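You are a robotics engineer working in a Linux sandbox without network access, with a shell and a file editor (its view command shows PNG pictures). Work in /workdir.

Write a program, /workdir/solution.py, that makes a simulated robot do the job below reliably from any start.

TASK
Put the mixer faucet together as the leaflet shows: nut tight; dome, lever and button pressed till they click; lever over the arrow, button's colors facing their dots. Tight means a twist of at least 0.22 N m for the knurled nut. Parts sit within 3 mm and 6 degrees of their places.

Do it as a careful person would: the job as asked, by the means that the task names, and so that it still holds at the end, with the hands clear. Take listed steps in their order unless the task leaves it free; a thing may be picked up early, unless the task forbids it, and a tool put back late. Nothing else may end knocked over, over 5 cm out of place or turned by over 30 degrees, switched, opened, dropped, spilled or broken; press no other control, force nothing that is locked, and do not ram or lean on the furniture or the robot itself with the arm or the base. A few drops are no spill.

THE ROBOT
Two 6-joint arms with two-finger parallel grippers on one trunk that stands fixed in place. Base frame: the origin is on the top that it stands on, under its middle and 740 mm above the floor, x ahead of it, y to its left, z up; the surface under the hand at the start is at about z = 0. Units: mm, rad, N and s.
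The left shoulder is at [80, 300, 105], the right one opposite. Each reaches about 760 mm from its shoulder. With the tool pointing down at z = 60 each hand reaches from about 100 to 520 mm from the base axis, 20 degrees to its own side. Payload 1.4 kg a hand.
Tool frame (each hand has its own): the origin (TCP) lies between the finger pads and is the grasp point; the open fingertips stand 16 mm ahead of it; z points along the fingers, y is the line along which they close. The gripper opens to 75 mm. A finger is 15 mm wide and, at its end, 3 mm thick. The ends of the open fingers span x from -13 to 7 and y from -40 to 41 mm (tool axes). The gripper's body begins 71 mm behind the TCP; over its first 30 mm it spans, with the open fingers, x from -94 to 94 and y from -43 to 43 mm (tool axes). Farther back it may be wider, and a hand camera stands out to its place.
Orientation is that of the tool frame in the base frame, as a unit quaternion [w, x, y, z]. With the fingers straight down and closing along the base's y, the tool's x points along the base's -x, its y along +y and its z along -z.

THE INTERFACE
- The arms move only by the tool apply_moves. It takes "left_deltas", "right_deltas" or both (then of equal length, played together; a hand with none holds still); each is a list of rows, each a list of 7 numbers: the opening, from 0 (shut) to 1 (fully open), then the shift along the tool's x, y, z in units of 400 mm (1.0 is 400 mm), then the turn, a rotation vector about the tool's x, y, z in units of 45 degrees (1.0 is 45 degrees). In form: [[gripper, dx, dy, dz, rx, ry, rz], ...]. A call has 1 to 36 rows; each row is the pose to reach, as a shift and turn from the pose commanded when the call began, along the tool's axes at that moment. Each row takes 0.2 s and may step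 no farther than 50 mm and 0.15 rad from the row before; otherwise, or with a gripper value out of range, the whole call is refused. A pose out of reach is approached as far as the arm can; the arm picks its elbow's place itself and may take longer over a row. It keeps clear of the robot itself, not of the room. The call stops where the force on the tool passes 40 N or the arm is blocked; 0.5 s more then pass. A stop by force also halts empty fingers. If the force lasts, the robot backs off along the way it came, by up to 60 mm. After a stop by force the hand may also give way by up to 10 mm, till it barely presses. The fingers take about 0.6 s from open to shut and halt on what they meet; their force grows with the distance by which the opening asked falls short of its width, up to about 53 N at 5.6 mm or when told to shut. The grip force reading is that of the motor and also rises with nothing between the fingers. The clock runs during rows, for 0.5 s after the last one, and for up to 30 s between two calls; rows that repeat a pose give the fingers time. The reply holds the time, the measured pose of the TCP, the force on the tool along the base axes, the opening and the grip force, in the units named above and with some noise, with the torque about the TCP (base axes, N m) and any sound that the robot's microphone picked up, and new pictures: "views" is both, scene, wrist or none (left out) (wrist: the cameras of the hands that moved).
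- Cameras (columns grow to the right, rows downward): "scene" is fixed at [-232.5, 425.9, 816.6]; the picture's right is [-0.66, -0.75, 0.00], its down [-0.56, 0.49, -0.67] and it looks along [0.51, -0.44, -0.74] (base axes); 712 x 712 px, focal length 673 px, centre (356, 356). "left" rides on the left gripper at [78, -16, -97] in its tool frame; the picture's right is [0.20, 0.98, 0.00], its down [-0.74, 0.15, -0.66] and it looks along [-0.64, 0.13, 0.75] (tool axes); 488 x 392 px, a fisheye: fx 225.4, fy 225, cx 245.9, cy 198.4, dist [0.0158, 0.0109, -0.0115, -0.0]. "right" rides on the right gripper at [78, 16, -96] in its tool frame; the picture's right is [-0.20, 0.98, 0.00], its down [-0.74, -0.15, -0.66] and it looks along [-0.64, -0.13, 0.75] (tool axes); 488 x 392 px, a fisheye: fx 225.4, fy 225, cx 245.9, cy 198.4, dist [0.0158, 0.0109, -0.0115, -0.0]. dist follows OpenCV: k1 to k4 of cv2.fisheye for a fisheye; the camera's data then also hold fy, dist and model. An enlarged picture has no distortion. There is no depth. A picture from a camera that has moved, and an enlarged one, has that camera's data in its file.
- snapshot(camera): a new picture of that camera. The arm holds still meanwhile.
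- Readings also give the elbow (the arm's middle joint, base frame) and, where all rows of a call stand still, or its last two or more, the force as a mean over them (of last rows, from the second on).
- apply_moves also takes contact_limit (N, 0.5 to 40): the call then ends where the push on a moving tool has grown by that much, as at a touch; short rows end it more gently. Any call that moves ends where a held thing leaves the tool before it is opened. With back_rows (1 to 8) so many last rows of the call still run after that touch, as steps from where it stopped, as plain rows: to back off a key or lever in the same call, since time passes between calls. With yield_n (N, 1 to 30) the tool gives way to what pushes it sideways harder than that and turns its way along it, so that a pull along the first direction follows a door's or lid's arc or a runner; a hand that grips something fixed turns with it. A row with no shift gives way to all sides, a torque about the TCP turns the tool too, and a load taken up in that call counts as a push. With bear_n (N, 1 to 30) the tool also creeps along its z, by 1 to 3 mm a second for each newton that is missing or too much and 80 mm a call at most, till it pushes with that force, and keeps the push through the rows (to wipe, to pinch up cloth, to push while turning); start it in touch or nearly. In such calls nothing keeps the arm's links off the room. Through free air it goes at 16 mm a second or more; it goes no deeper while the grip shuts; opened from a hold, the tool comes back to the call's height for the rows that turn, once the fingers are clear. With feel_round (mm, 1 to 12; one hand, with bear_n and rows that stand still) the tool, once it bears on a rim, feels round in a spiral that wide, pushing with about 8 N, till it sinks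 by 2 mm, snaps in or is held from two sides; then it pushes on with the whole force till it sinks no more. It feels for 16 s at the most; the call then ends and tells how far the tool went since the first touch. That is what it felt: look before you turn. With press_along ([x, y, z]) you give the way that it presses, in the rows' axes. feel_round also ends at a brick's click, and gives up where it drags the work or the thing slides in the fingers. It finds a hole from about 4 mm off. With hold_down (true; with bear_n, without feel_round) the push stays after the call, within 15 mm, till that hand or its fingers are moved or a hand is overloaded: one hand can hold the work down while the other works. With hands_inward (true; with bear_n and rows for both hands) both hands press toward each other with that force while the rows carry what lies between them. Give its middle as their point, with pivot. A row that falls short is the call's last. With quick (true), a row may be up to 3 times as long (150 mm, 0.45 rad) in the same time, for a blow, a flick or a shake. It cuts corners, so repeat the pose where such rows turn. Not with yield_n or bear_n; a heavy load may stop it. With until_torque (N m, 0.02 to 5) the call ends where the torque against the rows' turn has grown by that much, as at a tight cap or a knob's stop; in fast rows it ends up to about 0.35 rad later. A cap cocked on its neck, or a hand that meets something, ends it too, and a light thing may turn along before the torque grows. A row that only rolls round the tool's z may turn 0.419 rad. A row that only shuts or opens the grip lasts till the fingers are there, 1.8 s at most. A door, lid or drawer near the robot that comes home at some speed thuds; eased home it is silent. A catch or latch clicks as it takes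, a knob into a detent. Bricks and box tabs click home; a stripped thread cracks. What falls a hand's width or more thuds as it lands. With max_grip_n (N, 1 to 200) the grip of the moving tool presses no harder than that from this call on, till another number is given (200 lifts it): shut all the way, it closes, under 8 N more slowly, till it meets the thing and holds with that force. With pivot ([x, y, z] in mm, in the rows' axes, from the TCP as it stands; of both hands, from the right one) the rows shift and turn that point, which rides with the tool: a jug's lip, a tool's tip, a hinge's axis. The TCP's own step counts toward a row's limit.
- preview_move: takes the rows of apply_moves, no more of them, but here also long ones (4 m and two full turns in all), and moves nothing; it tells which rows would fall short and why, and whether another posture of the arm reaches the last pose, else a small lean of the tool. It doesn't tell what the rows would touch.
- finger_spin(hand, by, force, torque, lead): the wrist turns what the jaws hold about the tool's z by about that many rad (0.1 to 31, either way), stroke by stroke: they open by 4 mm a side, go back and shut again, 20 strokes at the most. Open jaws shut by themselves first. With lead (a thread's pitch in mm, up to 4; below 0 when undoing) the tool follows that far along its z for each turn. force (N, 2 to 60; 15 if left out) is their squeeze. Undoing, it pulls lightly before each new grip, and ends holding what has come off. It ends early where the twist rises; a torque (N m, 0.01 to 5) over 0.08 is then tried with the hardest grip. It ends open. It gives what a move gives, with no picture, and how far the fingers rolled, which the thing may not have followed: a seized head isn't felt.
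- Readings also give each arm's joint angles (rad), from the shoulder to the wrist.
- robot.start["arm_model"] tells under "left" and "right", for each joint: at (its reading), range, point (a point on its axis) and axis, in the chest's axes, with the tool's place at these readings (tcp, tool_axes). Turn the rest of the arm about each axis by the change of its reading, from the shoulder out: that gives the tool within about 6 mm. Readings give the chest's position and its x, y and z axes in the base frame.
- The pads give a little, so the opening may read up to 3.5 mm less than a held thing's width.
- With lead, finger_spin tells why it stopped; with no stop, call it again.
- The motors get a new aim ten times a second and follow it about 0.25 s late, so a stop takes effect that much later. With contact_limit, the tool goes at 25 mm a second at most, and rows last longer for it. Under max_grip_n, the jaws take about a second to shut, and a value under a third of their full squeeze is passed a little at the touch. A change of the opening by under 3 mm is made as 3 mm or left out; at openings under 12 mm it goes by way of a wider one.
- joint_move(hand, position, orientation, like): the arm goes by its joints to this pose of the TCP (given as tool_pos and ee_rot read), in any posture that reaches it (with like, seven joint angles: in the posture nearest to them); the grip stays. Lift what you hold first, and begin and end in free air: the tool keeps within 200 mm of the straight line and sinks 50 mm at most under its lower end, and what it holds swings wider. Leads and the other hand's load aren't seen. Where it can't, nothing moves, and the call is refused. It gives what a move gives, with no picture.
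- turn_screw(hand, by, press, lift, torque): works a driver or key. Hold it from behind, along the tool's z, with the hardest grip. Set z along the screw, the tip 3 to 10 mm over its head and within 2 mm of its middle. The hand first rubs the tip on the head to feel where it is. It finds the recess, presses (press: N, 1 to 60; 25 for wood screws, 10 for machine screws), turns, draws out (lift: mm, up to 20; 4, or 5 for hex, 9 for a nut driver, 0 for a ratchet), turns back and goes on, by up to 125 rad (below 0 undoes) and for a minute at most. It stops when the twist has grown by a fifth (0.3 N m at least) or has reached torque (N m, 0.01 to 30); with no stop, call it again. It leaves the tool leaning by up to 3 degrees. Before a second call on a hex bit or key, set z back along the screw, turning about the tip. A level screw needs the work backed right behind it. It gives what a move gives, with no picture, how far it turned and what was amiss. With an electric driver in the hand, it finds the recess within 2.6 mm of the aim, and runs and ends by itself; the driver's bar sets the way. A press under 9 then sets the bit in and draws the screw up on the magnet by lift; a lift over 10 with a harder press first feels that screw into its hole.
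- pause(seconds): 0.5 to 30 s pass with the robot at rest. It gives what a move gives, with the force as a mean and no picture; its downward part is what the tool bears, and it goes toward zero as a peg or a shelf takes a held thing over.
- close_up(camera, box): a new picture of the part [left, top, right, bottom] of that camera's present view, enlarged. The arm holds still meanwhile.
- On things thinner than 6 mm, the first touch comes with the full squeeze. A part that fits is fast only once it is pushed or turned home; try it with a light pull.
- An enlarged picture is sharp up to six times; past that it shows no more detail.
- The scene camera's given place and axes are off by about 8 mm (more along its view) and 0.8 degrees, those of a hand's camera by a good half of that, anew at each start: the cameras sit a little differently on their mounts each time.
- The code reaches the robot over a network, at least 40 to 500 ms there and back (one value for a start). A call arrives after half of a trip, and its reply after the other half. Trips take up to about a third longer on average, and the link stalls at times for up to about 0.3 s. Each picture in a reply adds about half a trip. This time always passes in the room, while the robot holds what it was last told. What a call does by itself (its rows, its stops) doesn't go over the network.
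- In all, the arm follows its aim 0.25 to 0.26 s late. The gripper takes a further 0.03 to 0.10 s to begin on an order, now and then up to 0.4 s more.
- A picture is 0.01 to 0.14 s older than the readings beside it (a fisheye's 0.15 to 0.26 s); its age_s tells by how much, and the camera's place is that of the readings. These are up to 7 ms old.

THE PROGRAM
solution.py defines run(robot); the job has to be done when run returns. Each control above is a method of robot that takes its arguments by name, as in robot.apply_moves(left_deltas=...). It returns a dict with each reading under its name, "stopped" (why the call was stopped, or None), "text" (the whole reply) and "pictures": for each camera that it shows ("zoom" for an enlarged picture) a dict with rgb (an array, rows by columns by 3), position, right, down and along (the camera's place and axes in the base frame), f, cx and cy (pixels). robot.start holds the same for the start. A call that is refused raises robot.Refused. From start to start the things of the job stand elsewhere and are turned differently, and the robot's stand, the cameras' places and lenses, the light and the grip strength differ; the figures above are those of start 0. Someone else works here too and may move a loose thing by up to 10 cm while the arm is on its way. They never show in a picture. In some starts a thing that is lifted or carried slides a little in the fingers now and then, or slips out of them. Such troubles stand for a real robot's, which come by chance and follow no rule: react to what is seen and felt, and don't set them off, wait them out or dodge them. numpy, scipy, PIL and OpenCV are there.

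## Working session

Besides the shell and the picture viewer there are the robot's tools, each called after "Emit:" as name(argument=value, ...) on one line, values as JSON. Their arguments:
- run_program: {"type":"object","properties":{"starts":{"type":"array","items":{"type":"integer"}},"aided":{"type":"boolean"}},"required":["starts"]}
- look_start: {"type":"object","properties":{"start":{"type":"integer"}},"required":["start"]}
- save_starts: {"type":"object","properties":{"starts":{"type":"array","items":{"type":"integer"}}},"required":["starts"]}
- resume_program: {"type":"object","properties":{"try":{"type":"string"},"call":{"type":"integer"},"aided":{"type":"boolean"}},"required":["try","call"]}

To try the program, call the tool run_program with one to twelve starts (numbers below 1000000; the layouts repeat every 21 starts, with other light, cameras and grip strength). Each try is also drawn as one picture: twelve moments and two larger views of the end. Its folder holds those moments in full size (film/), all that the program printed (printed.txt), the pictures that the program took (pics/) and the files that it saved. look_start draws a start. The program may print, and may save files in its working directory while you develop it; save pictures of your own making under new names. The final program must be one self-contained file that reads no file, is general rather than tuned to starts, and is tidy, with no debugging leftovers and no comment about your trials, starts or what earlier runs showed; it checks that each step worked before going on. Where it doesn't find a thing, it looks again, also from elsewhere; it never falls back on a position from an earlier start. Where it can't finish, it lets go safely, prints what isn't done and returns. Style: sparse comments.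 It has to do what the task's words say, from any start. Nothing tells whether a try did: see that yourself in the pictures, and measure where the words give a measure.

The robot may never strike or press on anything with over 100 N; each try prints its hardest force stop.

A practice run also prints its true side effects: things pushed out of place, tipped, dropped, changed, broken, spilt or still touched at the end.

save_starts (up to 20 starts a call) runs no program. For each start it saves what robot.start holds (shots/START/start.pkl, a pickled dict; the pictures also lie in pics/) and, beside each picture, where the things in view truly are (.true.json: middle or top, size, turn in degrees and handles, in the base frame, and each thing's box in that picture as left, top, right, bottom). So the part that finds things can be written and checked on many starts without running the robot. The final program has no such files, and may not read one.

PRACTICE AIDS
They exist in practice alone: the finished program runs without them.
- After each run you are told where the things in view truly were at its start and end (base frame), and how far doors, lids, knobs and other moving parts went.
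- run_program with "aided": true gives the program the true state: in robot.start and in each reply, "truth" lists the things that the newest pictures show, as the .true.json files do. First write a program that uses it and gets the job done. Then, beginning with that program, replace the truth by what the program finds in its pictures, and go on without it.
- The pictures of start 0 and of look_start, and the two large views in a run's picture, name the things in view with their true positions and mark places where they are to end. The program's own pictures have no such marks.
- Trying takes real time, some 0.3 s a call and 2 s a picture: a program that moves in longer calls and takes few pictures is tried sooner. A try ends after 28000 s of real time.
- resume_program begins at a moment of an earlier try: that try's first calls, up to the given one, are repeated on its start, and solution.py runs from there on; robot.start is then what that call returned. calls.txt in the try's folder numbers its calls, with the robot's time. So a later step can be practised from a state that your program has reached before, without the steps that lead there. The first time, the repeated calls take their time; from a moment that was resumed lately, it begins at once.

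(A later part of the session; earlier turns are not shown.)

View /tmp/m.jpg

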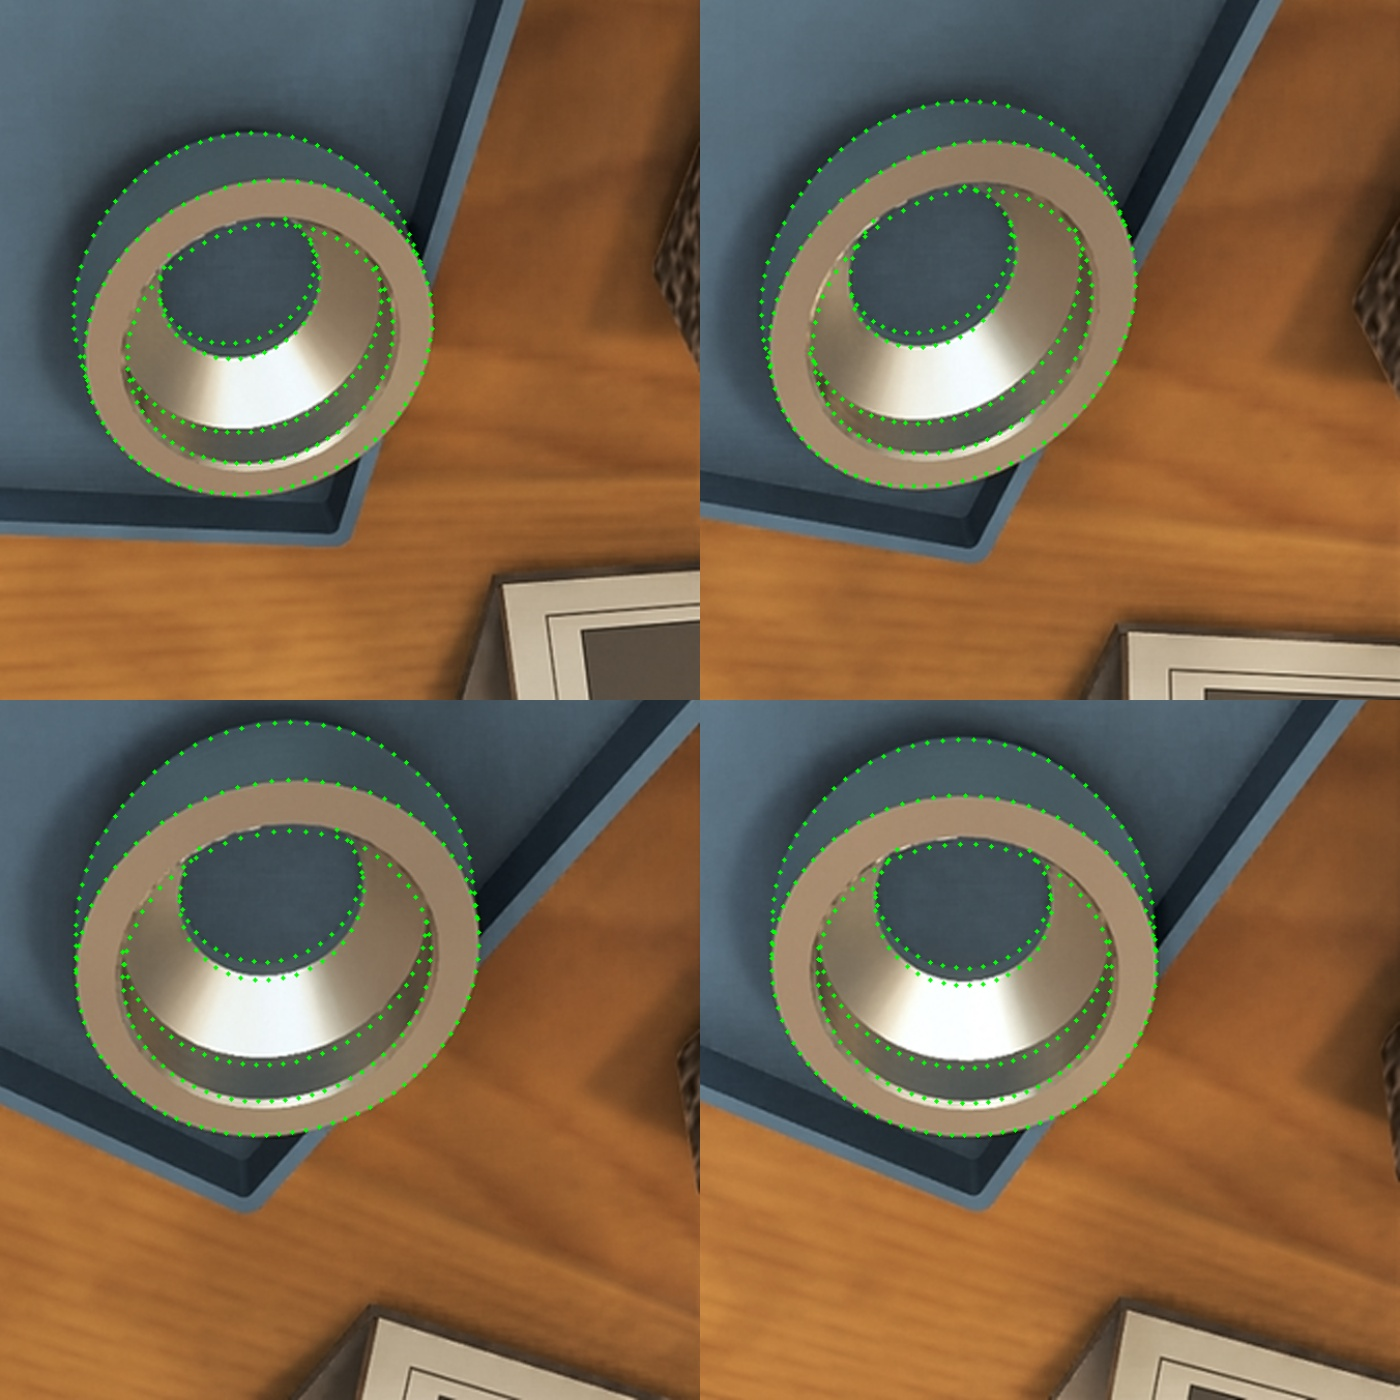

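```bash
cd /workdir; cat solution.py; ls; ls dev src; wc -l src/*.py; ls runs | tail -20
```

```text
import sys; sys.path.insert(0,'/workdir/dev'); from probe2 import run
brief.sh
dev
log.sh
m.png
m_button.png
m_spout.png
mont.py
pics
runs
shots
solution.py
src
start0
survey.py
dev:
__pycache__
base.py
blk0.py
build.py
cal1.py
cal2.py
cal3.pkl
cal3.py
cal4.py
cal5.py
cal6.pkl
cal6.py
cal7.py
cal8.py
cal_004_start0.pkl
cal_004_start18.pkl
ds.py
e1.py
e2.py
ed.py
exp1.py
exp2.py
exp3.py
exp4.py
exp5.py
exp6.py
fr.py
full.py
g1.py
g2.py
g3.py
g4.py
g5.py
g6.py
geo.py
h1.py
h2.py
harness.py
k1.py
k1a.txt
k1b.txt
kin.py
kin0.py
lay.py
o1.txt
o2.txt
p1.py
p10.py
p2.py
p3.py
p4.py
p5.py
p6.py
p7.py
p8.py
p9.py
probe1.py
probe1b.py
probe1c.py
probe1d.py
probe2.py
probe_rows.npy
r1.py
r2.py
r2s.txt
s1.py
sol.py
sol_old.py
src_ctx5
src_ctx6
src_ctx7
src_ctx8
src_old
t1.py
t2.py
t3.py
t4.py
t5.py
t6.py
vis.py
w1.py
w2.py
w3.py
w4.py
x1.py
x2.py
x3.py
x4.py
x5.py
x6.py
x7.py
x8.py

src:
a_geometry.py
b_shapes.py
c_vision.py
d_arm.py
e_cell.py
f_job.py
  258 src/a_geometry.py
  115 src/b_shapes.py
  327 src/c_vision.py
  272 src/d_arm.py
  259 src/e_cell.py
  534 src/f_job.py
 1765 total
032_start14
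032_start19
032_start2
032_start3
032_start4
032_start5
033_start1
033_start14
033_start2
033_start3
033_start5
034_start2
035_start2
036_start10
036_start19
036_start2
036_start6
036_start7
037_start10
038_start10
```

```bash
cd /workdir; cat src/a_geometry.py src/b_shapes.py
```

```text
"""Assembles the mixer faucet. Units: mm, rad, N. Poses are 4x4 matrices."""
import contextlib
import itertools
import re

import cv2
import numpy as np
from scipy.optimize import least_squares
from scipy.spatial.transform import Rotation

rad = np.radians
norm = np.linalg.norm
inv = np.linalg.inv
UP = np.array([0.0, 0.0, 1.0])


class Trouble(Exception):
    """A step did not work."""


class NoView(Trouble):
    """No camera can be brought to see a place."""


class Missing(Exception):
    """A part is nowhere to be found."""


# ---------------------------------------------------------------- geometry

def pose(R, p):
    T = np.zeros(np.broadcast_shapes(np.shape(R)[:-2], np.shape(p)[:-1]) + (4, 4))
    T[..., :3, :3], T[..., :3, 3], T[..., 3, 3] = R, p, 1
    return T


def vector(*parts):
    return np.stack(np.broadcast_arrays(*parts), -1).astype(float)


def shift(x, y, z):
    return pose(np.eye(3), vector(x, y, z))


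def turn(x, y, z):
    v = vector(x, y, z)
    return pose(Rotation.from_rotvec(v.reshape(-1, 3)).as_matrix().reshape(v.shape + (3,)), 0)


def twist(x):
    return shift(*x[3:6]) @ turn(*x[:3])


def at(T, P):
    """Points moved by a pose, or by each of a stack of poses."""
    origin = T[..., :3, 3]
    return np.asarray(P) @ T[..., :3, :3].swapaxes(-1, -2) + (origin[..., None, :] if np.ndim(P) > 1 else origin)


def rotvec(T):
    return Rotation.from_matrix(T[..., :3, :3].reshape(-1, 3, 3)).as_rotvec().reshape(T.shape[:-2] + (3,))


def unit(v):
    return np.asarray(v, float) / np.maximum(norm(v, axis=-1, keepdims=True), 1e-12)


def wrap(a):
    return (a + np.pi) % (2 * np.pi) - np.pi


def heading(T):
    return np.arctan2(T[..., 1, 0], T[..., 0, 0])


def tilt(T):
    return np.arccos(np.clip(T[..., 2, 2], -1, 1))


def about(point, T):
    return shift(*point) @ T @ shift(*-np.asarray(point))


def level(T):
    return shift(T[0, 3], T[1, 3], 0) @ turn(0, 0, heading(T))


def raised(T, z):
    return shift(0, 0, z) @ T


def at_height(T, z):
    return raised(T, z - T[2, 3])


def between(A, B, step=30.0, angle=0.1):
    """Poses along the straight way from A to B, without A."""
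    D = inv(A) @ B
    v = rotvec(D)
    n = int(max(norm(D[:3, 3]) / step, norm(v) / angle)) + 1
    return A @ twist(np.outer(np.r_[v, D[:3, 3]], np.arange(1, n + 1) / n))


def leaning(azimuth, lean):
    """Tool axes with level jaws, the fingers leaning from straight down toward the azimuth."""
    return turn(0, 0, azimuth) @ turn(0, np.pi - lean, 0)


def fingertips(azimuth, lean, ahead, height):
    """Leaning tool poses with the fingertips' lowest corner at this height and this far ahead of the z axis."""
    return turn(0, 0, azimuth) @ shift(ahead, 0, height) @ leaning(0, lean) @ shift(-6 * np.sign(lean), 0, -16)


def circle(r, z, centre=(0, 0), step=2.0):
    a = np.linspace(0, 2 * np.pi, max(20, int(2 * np.pi * r / step)), endpoint=False)
    return (np.c_[centre[0] + r * np.cos(a), centre[1] + r * np.sin(a), z + 0 * a],
            np.c_[-np.sin(a), np.cos(a), 0 * a])


def segment(a, b, step=2.0):
    a, b = np.array(a, float), np.array(b, float)
    n = max(1, int(norm(b - a) / step))
    return a + (b - a) * ((np.arange(n) + 0.5) / n)[:, None], np.tile(unit(b - a), (n, 1))


def join(curves):
    curves = [(np.zeros((0, 3)), np.zeros((0, 3)))] + list(curves)
    return np.vstack([c[0] for c in curves]), np.vstack([c[1] for c in curves])


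class Lathe:
    """A turned solid. The outline runs up the outside and down the inside; rims index its sharp corners."""

    def __init__(self, outline, rims=(), frame=np.eye(4), step=2.0):
        self.outline, self.rims, self.frame, self.step = np.array(outline, float), rims, frame, step
        self.inward = inv(frame)
        self.circles = [circle(r, z, step=step) for r, z in self.outline]
        self.low = self.outline[:, 1].min() - 10
        width, height = ((self.outline.max(0) - [0, self.low] + 10) * 5).astype(int)
        solid = np.zeros((height, width), np.uint8)
        cv2.fillPoly(solid, [np.round((self.outline - [0, self.low]) * 5).astype(np.int32)], 1)
        inner = np.maximum(cv2.distanceTransform(solid, cv2.DIST_L2, 5) - 1, 0)
        self.field = (cv2.distanceTransform(1 - solid, cv2.DIST_L2, 5) - inner) / 5

    def distance(self, P):
        Q = at(self.inward, P)
        r, z = np.hypot(Q[..., 0], Q[..., 1]) * 5, (Q[..., 2] - self.low) * 5
        i, j = np.clip(z, 0, self.field.shape[0] - 1), np.minimum(r, self.field.shape[1] - 1)
        return self.field[(i + 0.5).astype(int), (j + 0.5).astype(int)] + np.hypot(z - i, r - j) / 5

    def edges(self, eye):
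        e = at(self.inward, eye)
        sides = np.roll(self.outline, -1, 0) - self.outline
        curves = []
        for i, ((r, z), (dr, dz), (P, t)) in enumerate(zip(self.outline, sides, self.circles)):
            if r > 0 and self.rims:
                out = P[:, :2] @ e[:2] / r - r
                before, after = (side[1] * out > side[0] * (e[2] - z) for side in (sides[i - 1], sides[i]))
                convex = sides[i - 1, 0] * dz > sides[i - 1, 1] * dr
                keep = before | after if i in self.rims else (before != after) & convex
                curves.append((P[keep], t[keep]))
            c = (r + (e[2] - z) * dr / dz) / max(np.hypot(e[0], e[1]), 1e-6) if dz > 0.5 else 1
            if abs(c) < 1:
                for a in np.arctan2(e[1], e[0]) + np.arccos(c) * np.array([1, -1]):
                    u = np.array([np.cos(a), np.sin(a)])
                    curves.append(segment([*(r * u), z], [*((r + dr) * u), z + dz], self.step))
        P, t = join(curves)
        return at(self.frame, P), t @ self.frame[:3, :3].T


class Box:
    def __init__(self, low, high, frame=np.eye(4), step=2.0):
        self.middle, self.half = np.add(high, low) / 2, np.subtract(high, low) / 2
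        self.inward = inv(frame)
        corners = [np.where([i & 1, i & 2, i & 4], high, low) for i in range(8)]
        P, t = join(segment(corners[i], corners[i | b], step) for i in range(8) for b in (1, 2, 4) if not i & b)
        self.lines = at(frame, P), t @ frame[:3, :3].T

    def distance(self, P):
        d = abs(at(self.inward, P) - self.middle) - self.half
        return norm(np.maximum(d, 0), axis=-1) + np.minimum(d.max(-1), 0)

    def edges(self, eye):
        return self.lines


class Lines:
    """Edges with no solid behind them."""

    def __init__(self, *curves):
        self.lines = join(curves)

    def distance(self, P):
        return np.full(P.shape[:-1], 1e3)

    def edges(self, eye):
        return self.lines


def rod(r, a, b):
    """A round bar between two points (x, z)."""
    way = np.subtract(b, a)
    return Lathe([(r, 0), (r, norm(way)), (0, norm(way)), (0, 0)], [], shift(a[0], 0, a[1]) @ turn(0, np.arctan2(*way), 0))


class Shape:
    """A solid made of pieces."""

    def __init__(self, *pieces):
        self.pieces, self.sketches = pieces, {}
        points = np.vstack([p.edges(eye)[0] for p in pieces for eye in np.r_[np.eye(3), -np.eye(3)] * 400])
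        self.skin = points[np.unique(points // 7, axis=0, return_index=True)[1]]
        self.middle, self.half = (points.max(0) + points.min(0)) / 2, np.ptp(points, axis=0) / 2
        points = self.middle + self.half * np.random.default_rng(0).uniform(-1, 1, (3000, 3))
        self.flesh = points[self.distance(points, 1) < -0.7][:32]

    def distance(self, P, reach):
        """Signed distances; exact only within reach."""
        x, y, z = np.moveaxis(abs(P - self.middle) - self.half, -1, 0)
        d = np.maximum(np.maximum(x, y), z)
        near = d < reach
        if near.any():
            P = P[near]
            d[near] = np.min([piece.distance(P) for piece in self.pieces], axis=0)
        return d

    def gap(self, T, points, radii):
        """The least distance from each set of balls to the shape in pose T, up to 30 mm."""
        inward, radii = inv(T), np.broadcast_to(radii, points.shape[-2])
        probes = points[..., ::6, :]
        near = ((abs(at(inward, probes) - self.middle) - self.half).max(-1) < 130).any(-1)
        gaps = np.full(near.shape, 30.0)
        if near.any():
            inward = np.broadcast_to(inward, near.shape + (4, 4))[near]
            gaps[near] = (self.distance(at(inward, points[near]), radii + 30) - radii).min(-1).clip(None, 30)
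        return gaps

    def hides(self, P, eye):
        rays = P[:, None] + unit(eye - P)[:, None] * np.cumsum(np.linspace(0.5, 5, 45))[:, None]
        return self.distance(rays, 1).min(1) < -0.25

    def edges(self, eye):
        P, t = join(piece.edges(eye) for piece in self.pieces)
        seen = ~self.hides(P, eye)
        return P[seen], t[seen]

    def sketch(self, eyes, count):
        """For each eye, a few edge points and their directions."""
        ways = unit(eyes - self.middle)
        cells = np.round(np.arctan2(ways[:, 1], ways[:, 0]) / rad(15)) % 24 + 24 * np.round(np.arccos(ways[:, 2]) / rad(12))
        cells, index = np.unique(cells, return_inverse=True)
        for cell in set(cells) - set(self.sketches):
            way = (turn(0, 0, rad(15) * (cell % 24)) @ turn(0, rad(12) * (cell // 24), 0))[:3, 2]
            edges = np.array(self.edges(self.middle + 250 * way), np.float32)
            self.sketches[cell] = edges[:, (np.arange(96) * 0.618034 % 1 * edges.shape[1]).astype(int)]
        return np.stack([self.sketches[cell][:, :count] for cell in cells], 1)[:, index]


# ---------------------------------------------------------------- the things
# The world frame is the block's: its origin lies on the table under the faucet, and the arrow points along -x.
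# A part's origin is at its foot, and its lug, handle or tube points along -x.

SLAB, FLOOR = 33.0, 4.0
MARKS = np.array([[-20, 55, SLAB], [-20, -55, SLAB], [-45, 0, SLAB]])
ARROW = np.array([[-37, 12.9, SLAB], [-37, -12.9, SLAB], [-61, 0, SLAB]])
SLAB_CORNERS = np.array([[x, y, SLAB] for x in (-65, 65) for y in (-85, 85)])
BLOCK = Shape(Box([-65, -85, 0], [65, 85, SLAB], step=8),
              Lathe([(21.15, SLAB), (21.15, 108), (20, 119.5), (18.6, 121), (17.5, 118), (17.5, 85), (0, 85), (0, SLAB)], [0, 3]),
              Lines(*(circle(8.9, SLAB, mark, 1.5) for mark in MARKS[:2]), *(segment(ARROW[i - 1], ARROW[i], 1.5) for i in range(3))))

FOOT = Shape(Lathe([(29, 0), (29, 6), (26.5, 10), (21.8, 10), (21.8, 0)], [0, 2, 3, 4]))
GLIDE = Shape(Lathe([(26.05, 0), (26.05, 2.5), (21.85, 2.5), (21.85, 0)], range(4)))
OUTLET = -130.5
SPOUT = Shape(Lathe([(26.5, 0), (26.5, 50), (21.8, 50), (21.8, 0)], range(4)),
              rod(9.45, (-28, 20.3), (-105, 82.7)), rod(9.45, (-105, 82.7), (-124, 94.7)),
              Lathe([(12, 71.7), (12, 77.5), (12.6, 77.5), (12.6, 102), (8.45, 106), (0, 106), (0, 71.7)], [0, 2, 3, 4],
                    shift(OUTLET, 0, 0)))
CARTRIDGE = Shape(Lathe([(17.45, 0), (17.45, 36.3), (11, 36.3), (11, 52.8), (9.5, 54.5), (0, 54.5), (0, 0)], range(4)),
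                  Box([-4.4, -4.4, 54], [4.4, 4.4, 75.1]), Box([-21, -3.75, 27.6], [-17, 3.75, 35.3], step=0.8))
NUT = Shape(Lathe([(26.6, 0), (26.6, 20), (20.1, 20), (20.1, 26.9), (11.8, 26.9), (11.8, 15), (20, 15), (20, 0)], range(5)))
DOME = Shape(Lathe([(27, 0), (27, 8.5), (25.5, 12), (23.4, 15), (20, 17), (12.7, 18), (12.7, 14.5), (20.7, 7), (20.7, 0)], [0, 5, 6, 7, 8]))
LEVER = Shape(Lathe([(17, 0), (17, 28.4), (15.5, 30.5), (8.45, 30.5), (8.45, 23), (0, 23), (0, 0)], range(5)),
              Box([-91.6, -7.4, 20.6], [-15, 7.4, 26]))
BUTTON = Shape(Lathe([(7.55, 0), (7.55, 11), (6.6, 12.45), (0, 12.45), (0, 0)], [0, 2], step=1))

RIM = [Box([-85, -135, 0], [-81, 135, 10], step=6), Box([81, -135, 0], [85, 135, 10], step=6),
       Box([-85, -135, 0], [85, -131, 10], step=6), Box([-85, 131, 0], [85, 135, 10], step=6)]
RING_RESTS = [Box([-70, y - 2, FLOOR], [-14, y + 2, 13]) for y in (-12, 12, 76, 100)] + [Box([27, 80.5, FLOOR], [57, 93.5, 74])]
LEVER_REST = [Box([-53, -94.5, FLOOR], [-31, -86.5, 23])]
TRAYS = [Shape(*RIM, *RING_RESTS), Shape(*RIM, *LEVER_REST)]

LEAFLET_ZONE = Shape(Box([0, -340, -40], [150, 340, 310], shift(105, 0, 0) @ turn(0, rad(27), 0), step=30))
WALL = -555.0
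TABLE = np.array([[-260, -550], [170, 550]])
MAST = Shape(Lathe([(60, 0), (60, 70), (40, 120), (40, 600), (0, 600), (0, 0)], [0, 3], step=30))
PLINTH = Shape(Lathe([(38, 0), (38, 50), (50, 60), (50, 100), (0, 100), (0, 0)], [0, 3], step=30),
               Box([-36, -100, 0], [36, 100, 20], step=30))
UPPER_ARM = Shape(Box([-38, -45, -35], [38, 45, 300], step=30))
FOREARM = Shape(Box([-45, -45, -40], [290, 45, 105], step=30))
HAND = Shape(Box([-100, -65, -260], [105, 65, 16], step=30))

# Colours as log(R / B) and log(G / sqrt(R B)), then how far each may stray.
PALE, BRASS, BLUE = (0.27, 0.02, 0.33, 0.2), (1.7, 0.35, 0.6, 0.3), (-1.1, -0.02, 0.42, 0.2)
RED, SLATE = (1.0, -0.5, 0.8, 0.36), (-0.45, 0.04, 0.33, 0.2)

SPARES = (15, 7)  # how much wider than a part the fingers open: as a rule, and in tight places


class Thing:
    def __init__(self, name, shape, place=None):
        self.name, self.shape, self.pose = name, shape, place

    def points(self):
        return at(self.pose, self.shape.skin)

    def middle(self):
        return at(self.pose, self.shape.middle)

    def hides(self, P, eye):
        inward = inv(self.pose)
        return self.shape.hides(at(inward, P), at(inward, eye))


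class Part(Thing):
    """Its foot meets the faucet at the height entry and ends at seat; the fingers let go of it higher by drop.

    Grips are heights of the fingertips over the foot, each with what speaks against it. Waists are where it is pinched when fallen.
    Rests are its rolls and pitches at rest, in degrees, the proper one first.
    A picture has to bear the part out with the score clear. A part that snaps on is pressed with the fingers span apart.
    """

    def __init__(self, name, shape, width, grips, entry, seat, clear, drop=0, keyed=False, span=None,
                 rests=((0, 0),), waists=(), colour=PALE):
        super().__init__(name, shape)
        self.width, self.grips, self.grip_x, self.entry, self.seat, self.drop = width, grips, 0, entry, seat, drop
        self.clear, self.keyed, self.span, self.waists, self.colour = clear, keyed, span, waists, colour
        self.rests = [turn(rad(roll), 0, 0) @ turn(0, rad(pitch), 0) for roll, pitch in rests]
        self.snaps = span is not None
        self.last_seen, self.loose = None, self.snaps or shape is NUT
        self.opening, self.failed_grasps, self.leeway = width + SPARES[0], [], rad(3 if shape is BUTTON else 2)

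    @property
    def fallen(self):
        return self.pose is not None and tilt(self.pose) > rad(55)

    def core(self, T):
        """Points of the part in this pose, near where it is gripped."""
        return at(T, self.shape.skin[abs(self.shape.skin[:, 0] - self.grip_x) < 85])

    def resting(self, x, y, yaw, floor, attitude):
        """Poses in which the part's lowest point lies on a floor."""
        return shift(x, y, floor - at(attitude, self.shape.skin)[..., 2].min(-1)) @ turn(0, 0, yaw) @ attitude

    def lose(self):
        if self.pose is not None:
            self.last_seen, self.pose = self.pose, None


def kit():
    sideways = (85, 0), (-85, 0)
    any_way = (0, 0), (90, 0), (-90, 0), (0, 90), (0, -90), (180, 0)
    return [Part("foot ring", FOOT, 57, {0: 0}, 121, 33, 0.72, drop=12, rests=((0, 0), (180, 0))),
            Part("lower glide ring", GLIDE, 51, {-4: 0, -0.5: 0.6}, 121, 44.5, 0.76, drop=12),
            Part("spout", SPOUT, 52, {14: 0, 27: 0.6, 36: 1.2}, 121, 48, 0.6, keyed=True, rests=((0, -30), (0, 0), *sideways), waists=(25, 43)),
            Part("upper glide ring", GLIDE, 51, {-4: 0, -0.5: 0.6}, 121, 99, 0.76, drop=8),
            Part("cartridge", CARTRIDGE, 22, {41: 0}, 121, 85, 0.7, keyed=True, rests=any_way[:5], waists=(45, 49), colour=BLUE),
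            Part("nut", NUT, 53, {4: 0, 10: 0.6}, 124, 103.5, 0.65, drop=6, rests=((0, 0), (90, 0), (180, 0)), waists=(8, 14), colour=BRASS),
            Part("dome", DOME, 53, {2: 0, 6: 9}, 131, 124.5, 0.63, span=29, rests=((0, 0), (180, 0))),
            Part("lever", LEVER, 34, {7: 0}, 160, 143.5, 0.68, keyed=True, span=20, rests=((0, -15), (0, 0), *sideways, (177, 0)),
                 waists=(7, 12)),
            Part("button", BUTTON, 15, {8: 0}, 174, 167.5, 0.68, keyed=True, span=0, rests=any_way, waists=(5, 7.5), colour=RED)]
```

```bash
cd /workdir; cat src/c_vision.py
```

```text
# ---------------------------------------------------------------- pictures

def camera_pose(picture):
    axes = np.c_[picture["right"], picture["down"], picture["along"]]
    return pose(Rotation.from_matrix(axes).as_matrix(), picture["position"])


class View:
    """An undistorted picture with its camera's pose."""

    def __init__(self, picture, camera):
        self.rgb, self.f, self.camera = picture["rgb"], picture["f"], camera
        self.centre = np.array([picture["cx"], picture["cy"]]) - 0.5
        gain = 110 / max(self.rgb.mean(), 30)
        self.smooth = cv2.GaussianBlur(10 * np.sqrt(self.rgb.astype(np.float32) * np.float32(gain) + 8), (0, 0), 1.0)
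        self.free = np.ones(self.rgb.shape[:2], np.float32)
        self.edge_maps = {}

    @property
    def eye(self):
        return self.camera[:3, 3]

    def pixel(self, P):
        C = at(inv(self.camera), P)
        return C[..., :2] / np.maximum(C[..., 2:], 1e-3) * self.f + self.centre

    def zoom(self, point):
        """Pixels per mm."""
        return self.f / norm(point - self.eye)

    def slopes(self, P, pivot, ways):
        """How far the points' pixels move along these ways with a turn about the pivot and a shift."""
        C = at(inv(self.camera), P)
        g = (np.c_[ways, -(ways * C[:, :2]).sum(1) / C[:, 2]] * self.f / C[:, 2:]) @ self.camera[:3, :3].T
        return np.c_[np.cross(P - pivot, g), g]

    def on_plane(self, uv, z):
        way = vector(*np.moveaxis((uv - self.centre) / self.f, -1, 0), 1) @ self.camera[:3, :3].T
        return self.eye + way * ((z - self.eye[2]) / np.minimum(way[..., 2], -1e-3))[..., None]

    def sample(self, image, uv, border=cv2.BORDER_REPLICATE):
        grid = np.clip(uv, -9, 9999).astype(np.float32).reshape(len(uv), -1, 2)
        values = cv2.remap(image, grid, None, cv2.INTER_LINEAR, borderMode=border)
        return values.reshape(uv.shape[:-1] + image.shape[2:])

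    def colours(self, P):
        return self.sample(self.rgb, self.pixel(P)).astype(float)

    def likeness(self, colour):
        """How well each pixel has this colour."""
        r, g, b = np.moveaxis(np.log(cv2.GaussianBlur(self.rgb, (0, 0), 1.2) + np.float32(6)), -1, 0)
        return np.exp(-((r - b - colour[0]) / colour[2]) ** 4 - ((g - (r + b) / 2 - colour[1]) / colour[3]) ** 4) * self.free

    def share(self, likeness, P):
        return self.sample(likeness, self.pixel(P), cv2.BORDER_CONSTANT).mean(-1)

    def shows(self, P):
        return self.sample(self.free, self.pixel(P), cv2.BORDER_CONSTANT) > 0.99

    def blank(self, P):
        """Leaves out the outline of these points."""
        cv2.fillConvexPoly(self.free, cv2.convexHull(np.clip(self.pixel(P), -20000, 20000).astype(np.int32)), 0)

    def outline(self, shape, T, screens):
        """The shape's edges that this view should show, and their share of all."""
        P, t = shape.edges(at(inv(T), self.eye))
        seen = np.ones(len(P), bool)
        for screen in screens:
            seen &= ~screen.hides(at(T, P), self.eye)
        seen &= self.shows(at(T, P))
        return P[seen], t[seen], seen.mean()

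    def find_edges(self, P, t, reach):
        """Searches across each edge: gives its normals, offsets (px) and weights."""
        uv = self.pixel(P)
        way = unit(self.pixel(P + 0.01 * t) - uv)
        normal = np.c_[-way[:, 1], way[:, 0]]
        k = np.arange(-int(reach) - 2, int(reach) + 3)
        spots = uv[:, None] + normal[:, None] * k[:, None]
        profile = sum(self.sample(self.smooth, spots + s * way[:, None]) for s in (-2, 0, 2)) / 3
        g = norm(profile[:, 2:] - profile[:, :-2], axis=-1) / 2
        a, b, c, k = g[:, :-2], g[:, 1:-1], g[:, 2:], k[2:-2]
        peak = (b >= a) & (b > c) & (b > 0.8)
        best = (peak * np.sqrt(b) * np.exp(-(k / reach) ** 2)).argmax(1)
        pick = np.arange(len(P)), best
        offset = k[best] + 0.5 * (a - c)[pick] / np.minimum((a - 2 * b + c)[pick], -1e-6)
        weight = peak[pick] * np.minimum(b[pick] / 3, 1)
        return normal, np.where(weight > 0, offset, 0), weight

    def edge_map(self, slack):
        """For eight directions, how clearly (in per cent) an edge runs that way within so many pixels."""
        if slack not in self.edge_maps:
            gx, gy = (cv2.Sobel(self.smooth, -1, *order, scale=1 / 8) for order in ((1, 0), (0, 1)))
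            doubled = (gy * gy - gx * gx).sum(-1) - 2j * (gx * gy).sum(-1)
            strength = np.clip((np.sqrt(abs(doubled)) - 0.6) / 3, 0, 1) * self.free
            disc = cv2.getStructuringElement(cv2.MORPH_ELLIPSE, (2 * (slack // 2) + 1,) * 2)
            maps = np.array([cv2.GaussianBlur(cv2.dilate(np.float32(strength * np.cos(np.angle(doubled) / 2 - a) ** 12), disc),
                                              (0, 0), 0.3 + slack / 3) for a in np.arange(8) * np.pi / 8])
            maps = np.where(self.free > 0, maps - 0.7 * np.roll(maps, 4, 0), 0.1)
            self.edge_maps[slack] = np.int8(np.rint(100 * np.pad(maps, ((0, 0), (1, 1), (1, 1)), constant_values=0.1)))
        return self.edge_maps[slack]

    def rate(self, shape, poses, slack, count=96):
        """How well the picture's edges bear out each pose, to within slack mm."""
        C = (inv(self.camera) @ poses).astype(np.float32)
        R, origin = C[:, :3, :3], C[:, None, :3, 3]
        P, t = shape.sketch(-(origin @ R)[:, 0], count) @ R.swapaxes(1, 2)
        P += origin
        flat = P[..., :2] / np.maximum(P[..., 2:], 1)
        way = t[..., :2] - flat * t[..., 2:]
        maps = self.edge_map(int(np.clip(slack * self.zoom(poses[len(poses) // 2, :3, 3]), 1, 24)))
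        u, v = np.moveaxis(np.clip(flat * np.float32(self.f) + np.float32(self.centre + 1.5), 0, len(maps[0]) - 1).astype(int), -1, 0)
        return maps[np.rint(np.arctan2(way[..., 1], way[..., 0]) * np.float32(8 / np.pi)).astype(int) % 8, v, u].mean(1) / 100

    def solve(self, T, P, uv, firmness=0.0):
        """The pose, near T, that puts the points P on the pixels uv; also their misses."""
        x = np.zeros(6)
        prior = firmness * np.diag(1 / np.repeat([0.07, 15], 3) ** 2) + 1e-9 * np.eye(6)
        for scale in (30, 10, 4, 2, 1, 0.7, 0.5, 0.5):
            W = at(T, P)
            miss = uv - self.pixel(W)
            J = np.vstack([self.slopes(W, W.mean(0), np.tile(axis, (len(P), 1))) for axis in np.eye(2)])
            w = np.tile(1 / (1 + (norm(miss, axis=1) / scale) ** 2), 2) if len(P) > 8 else np.ones(len(J))
            step = np.linalg.solve((J.T * w) @ J + prior, (J.T * w) @ miss.T.ravel() - prior @ x)
            x, T = x + step, about(W.mean(0), twist(step)) @ T
        return T, uv - self.pixel(at(T, P))


def fit(views, shape, T, doubt, reaches=(2, 1.5, 1, 0.7, 0.5), screens=()):
    """Draws a shape's edges onto those in the views. Doubt: how far off T's turns and shifts may be. Gives pose and score."""
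    prior, moved = np.diag(10 / np.square(doubt)), np.zeros(6)
    for i, reach in enumerate(reaches):
        if i % 3 == 0:
            outlines = [(view, *view.outline(shape, T, screens)) for view in views]
            outlines = [(view, P, t) for view, P, t, share in outlines if len(P) > 12 and share > 0.15]
            if not outlines:
                return T, 0.0
        rows = []
        for view, P, t in outlines:
            pixels = max(reach * view.zoom(T[:3, 3]), 2)
            normal, offset, weight = view.find_edges(at(T, P), t @ T[:3, :3].T, pixels)
            rows.append((view.slopes(at(T, P), T[:3, 3], normal), offset, weight, np.full(len(P), pixels)))
        J, offset, weight, pixels = map(np.concatenate, zip(*rows))
        step = np.zeros(6)
        for sharpness in (1, 2, 3):
            w = weight / (1 + ((offset - J @ step) * sharpness / pixels) ** 2) ** 2
            step = np.linalg.solve((J.T * w) @ J + prior, (J.T * w) @ offset - prior @ moved)
        moved, T = moved + step, about(T[:3, 3], twist(step)) @ T
    return T, float(np.mean(weight * np.exp(-2 * ((offset - J @ step) / pixels) ** 2)))


def refine(views, shape, guesses, doubt, slacks=(3, 1.5, 0.8), screens=()):
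    """Searches round the guessed poses, ever more finely, and fits the best. Gives pose and score."""
    dice, poses = np.random.default_rng(0), np.reshape(guesses, (-1, 4, 4))
    for i, slack in enumerate(slacks):
        steps = twist((dice.normal(size=(3000, 6)) * doubt * 0.4 ** i).T)
        steps[:len(poses)] = np.eye(4)
        poses = poses[np.arange(3000) % len(poses)]
        pivots = shift(*at(poses, shape.middle).T)
        poses = pivots @ steps @ inv(pivots) @ poses
        poses = poses[np.argsort(-sum(view.rate(shape, poses, slack) for view in views))[:40]]
    return max((fit(views, shape, T, doubt, screens=screens) for T in poses[[0, 2, 6]]), key=lambda result: result[1])


def spot_block(view):
    """The block's pose from its two dots and its arrow, or None."""
    hue, sat, val = cv2.split(cv2.cvtColor(cv2.GaussianBlur(view.rgb, (0, 0), 0.8), cv2.COLOR_RGB2HSV))
    hues = ((hue < 8) | (hue > 168), (hue > 100) & (hue < 132), (hue > 16) & (hue < 36))
    islands = [[], [], []]
    for colour, found in zip(hues, islands):
        for floor in (120, 170):
            _, _, stats, middles = cv2.connectedComponentsWithStats(np.uint8(colour & (sat > floor) & (val > 40)))
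            for stat, uv in zip(stats[1:], middles[1:]):
                if stat[4] < 12:
                    continue
                p, *near = view.on_plane(uv + [[0, 0], [1, 0], [0, 1]], SLAB)
                area = stat[4] * norm(np.cross(*(near - p)))
                if 100 < area < 600 and stat[4] > 0.3 * stat[2] * stat[3] and norm(p) < 800:
                    found.append((uv, p))
    best, least = None, 0.25
    for marks in itertools.product(*islands):
        red, blue, arrow = (complex(*p[:2]) for _, p in marks)
        scale = (red - blue) / complex(*(MARKS[0] - MARKS[1])[:2])
        miss = abs(arrow - (red + blue) / 2 - scale * (MARKS[2, 0] - MARKS[0, 0])) / 60 + abs(abs(scale) - 1) / 2
        if miss < least:
            origin = (red + blue) / 2 - scale * MARKS[0, 0]
            best, least = (shift(origin.real, origin.imag, 0) @ turn(0, 0, np.angle(scale)), marks), miss
    return None if best is None else view.solve(best[0], MARKS, np.array([uv for uv, _ in best[1]]), 1.0)[0]


class Granite:
    """A map of the block's speckled top, made from this run's pictures; it gives the block's pose exactly."""
    SCALE = 2.5
    GRID = np.stack(np.meshgrid(np.arange(-80, 80, 1 / SCALE), np.arange(-100, 100, 1 / SCALE), [SLAB],
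                                indexing="ij"), -1)[:, :, 0]

    def __init__(self, views, poses):
        self.map, self.known = self.flatten(views[0], poses[0])
        pairs = [self.pairs(v, T, 24) for v, T in zip(views, poses)]
        usable = [(v, T, p) for v, T, p in zip(views, poses, pairs) if len(p[0]) > 25]
        if len(usable) < 4:
            raise Trouble("the block is not seen well enough")
        dots = np.median([[self.dot(v, v.solve(T, *p)[0], mark) for mark in MARKS[:2]] for v, T, p in usable], 0)

        def warp(P, h):
            """Takes skew and perspective out of the map, and keeps the dots in their places."""
            z, (red, blue), marks = (Q[:, 0] + 1j * Q[:, 1] for Q in (P, dots, MARKS))
            z, red, blue = ((w + complex(*h[:2]) * w.conj()) / (1 + (h[2] * w.real + h[3] * w.imag) / 50) for w in (z, red, blue))
            z = marks[0] + (z - red) * (marks[1] - marks[0]) / (blue - red)
            return vector(z.real, z.imag, SLAB)

        h = least_squares(lambda h: np.concatenate([v.solve(T, warp(P, h), uv)[1].ravel() for v, T, (P, uv) in usable]),
                          np.zeros(4), loss="soft_l1", f_scale=0.3, max_nfev=12).x
        flats = [self.flatten(v, v.solve(T, warp(P, h), uv)[0]) for v, T, (P, uv) in usable]
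        self.known = np.sum([ok for _, ok in flats], 0) > 0
        self.map = np.ma.median(np.ma.array([f for f, _ in flats], mask=[~ok for _, ok in flats]), 0).filled(0).astype(np.float32)

    def dot(self, view, T, mark):
        colour = view.colours(at(T, self.GRID))
        away = norm(self.GRID - mark, axis=-1)
        tint = colour[..., 0] - colour[..., 2]
        inner, outer = np.median(tint[away < 5]), np.median(tint[(away > 11) & (away < 14)])
        return self.GRID[((tint - outer) / (inner - outer) > 0.5) & (away < 12)].mean(0)

    def flatten(self, view, T):
        way = unit(at(inv(T), view.eye) - self.GRID)
        along = np.clip(-(self.GRID * way)[..., :2].sum(-1) / np.maximum((way[..., :2] ** 2).sum(-1), 1e-6), 0, 95 / way[..., 2])
        clear = norm((self.GRID + along[..., None] * way)[..., :2], axis=-1) > 24
        ok = clear & view.shows(at(T, self.GRID)) & (abs(self.GRID[..., :2]) < [63, 83]).all(-1)
        flat = view.sample(view.rgb.astype(np.float32).mean(-1), view.pixel(at(T, self.GRID)))
        mean = cv2.GaussianBlur(flat, (0, 0), 8)
        return (flat - mean) / (mean + 10), ok

    def pairs(self, view, T, reach, half=13):
        """Map points and the pixels at which the view shows them."""
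        flat, ok = self.flatten(view, T)
        usable = cv2.erode(np.uint8(ok & self.known), np.ones((2 * half + 1,) * 2, np.uint8))
        edge, points, moved = half + reach, [], []
        for i, j in itertools.product(*(range(edge, n - edge, 18) for n in flat.shape)):
            if not usable[i, j]:
                continue
            c = cv2.matchTemplate(flat[i - edge:i + edge + 1, j - edge:j + edge + 1],
                                  self.map[i - half:i + half + 1, j - half:j + half + 1], cv2.TM_CCOEFF_NORMED)
            a, b = np.unravel_index(c.argmax(), c.shape)
            if c[a, b] > 0.65 and 0 < min(a, b) and max(a, b) < 2 * reach:
                fine = [0.5 * (u - w) / min(u - 2 * v + w, -1e-6) for u, v, w in (c[a - 1:a + 2, b], c[a, b - 1:b + 2])]
                points.append(self.GRID[i, j])
                moved.append(self.GRID[i, j] + np.r_[np.add([a, b], fine) - reach, 0] / self.SCALE)
        return np.reshape(points, (-1, 3)), view.pixel(at(T, np.reshape(moved, (-1, 3))))

    def track(self, view, T=np.eye(4)):
        """The block's pose, or None."""
        for reach in (28, 6):
            P, uv = self.pairs(view, T, reach)
            if len(P) < 20:
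                return None
            T, miss = view.solve(T, P, uv)
        good = P[norm(miss, axis=1) < 0.7]
        return T if len(good) >= 20 and np.linalg.eigvalsh(np.cov(good[:, :2].T))[0] > 40 else None


def button_turn(views, T):
    """The button's pose, turned so that its red half lies toward its +y."""
    angles = rad(np.arange(0, 360, 3))
    spots = np.concatenate([vector(r * np.cos(angles), r * np.sin(angles), 12.45) for r in (3, 4, 5)])
    for _ in range(2):
        colours = np.mean([view.colours(at(T, spots)) for view in views], 0)
        tint = (colours[:, 0] - colours[:, 2]) / (colours[:, 0] + colours[:, 2] + 20)
        red = np.clip((tint - np.mean(np.percentile(tint, [20, 80]))) * 8, -1, 1) @ spots
        T = T @ turn(0, 0, np.arctan2(red[1], red[0]) - np.pi / 2)
    return T


def lug_turn(view, T):
    """The cartridge's pose, turned so that its white lug and its square stem fit the picture."""
    poses = T @ turn(0, 0, rad(np.arange(0, 360, 3)))
    lug = at(poses, vector(-19.5, [-2, 0, 2], 35.4))
    hidden = CARTRIDGE.hides(at(inv(T), lug[:, 1]) + 1.5 * UP, at(inv(T), view.eye))
    white = np.where(hidden, 0.4, view.share(view.likeness(PALE), lug))
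    return poses[np.argmax(view.rate(CARTRIDGE, poses, 0.8) + 0.3 * white)]


def sightings(view, part, known, dice):
    """The likeliest places of a loose part in a view: for each a rating and some poses."""
    like = view.likeness(part.colour)
    scale = view.zoom(view.on_plane(np.full(2, len(like) / 2), 0))
    like *= np.clip(3.5 - 5 * cv2.blur(like, (int(90 * scale) | 1,) * 2), 0, 1)
    for thing in known:
        for uv in view.pixel(at(thing.pose, np.r_[thing.shape.skin, thing.shape.flesh])).clip(-99, 999):
            cv2.circle(like, uv.astype(int).tolist(), int(6 * scale), 0, -1)
    uv = np.argwhere(cv2.erode(like, np.ones((3, 3))) > 0.5)[:, ::-1]
    spots = view.on_plane(uv, 20)
    uv = uv[((spots[:, :2] > TABLE[0]) & (spots[:, :2] < TABLE[1])).all(1) & (norm(spots - view.eye, axis=1) < 520)]
    if len(uv) < 10:
        return []
    n, likely = min(30000, len(uv) * (2 + 10 * part.keyed)), []
    for rest in part.rests:
        poses = part.resting(0, 0, dice.uniform(0, 2 * np.pi, n), FLOOR, rest)
        anchors = at(poses, dice.choice(part.shape.flesh, (n, 1)))[:, 0]
        poses = shift(*(view.on_plane(dice.choice(uv, n), anchors[:, 2]) - anchors).T) @ poses
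        rating = view.rate(part.shape, poses, 5, 24) + 0.3 * view.share(like, at(poses, part.shape.flesh[:10]))
        likely.append(poses[np.argsort(-rating)[:500]])
    poses = np.concatenate(likely)
    share = view.share(like, at(poses, part.shape.flesh))
    rating = (view.rate(part.shape, poses, 4) + 0.3 * share) * (share > 0.12)
    middles, found = at(poses, part.shape.middle), []
    while len(found) < 3 and rating.max() > 0.4:
        rivals = rating * (norm(middles - middles[rating.argmax()], axis=1) < 25)
        found.append((rating.max(), poses[np.argsort(-rivals)[:min(12, np.count_nonzero(rivals))]]))
        rating = rating - rivals
    return found


def spot_trays(views):
    grid = np.stack(np.meshgrid(*map(np.arange, *TABLE, (5, 5)), [FLOOR]), -1).reshape(-1, 3)
    votes = sum((view.share(view.likeness(SLATE), grid[:, None]) - 0.4) * view.shows(grid) for view in views)
    trays = []
    for side, shape in zip((1, -1), TRAYS):
        blue = grid[(votes > 0) & (side * grid[:, 1] > 0)]
        if len(blue) > 600:
            way = np.linalg.eigh(np.cov(blue[:, :2].T))[1][:, 0]
            guess = shift(*blue.mean(0)[:2], 0) @ turn(0, 0, np.arctan(way[1] / way[0]))
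            T, _ = refine(views, shape, guess, [0.001, 0.001, 0.1, 12, 12, 0.2], (16, 8, 4))
            trays.append(Thing("tray", shape, T))
    return trays
```

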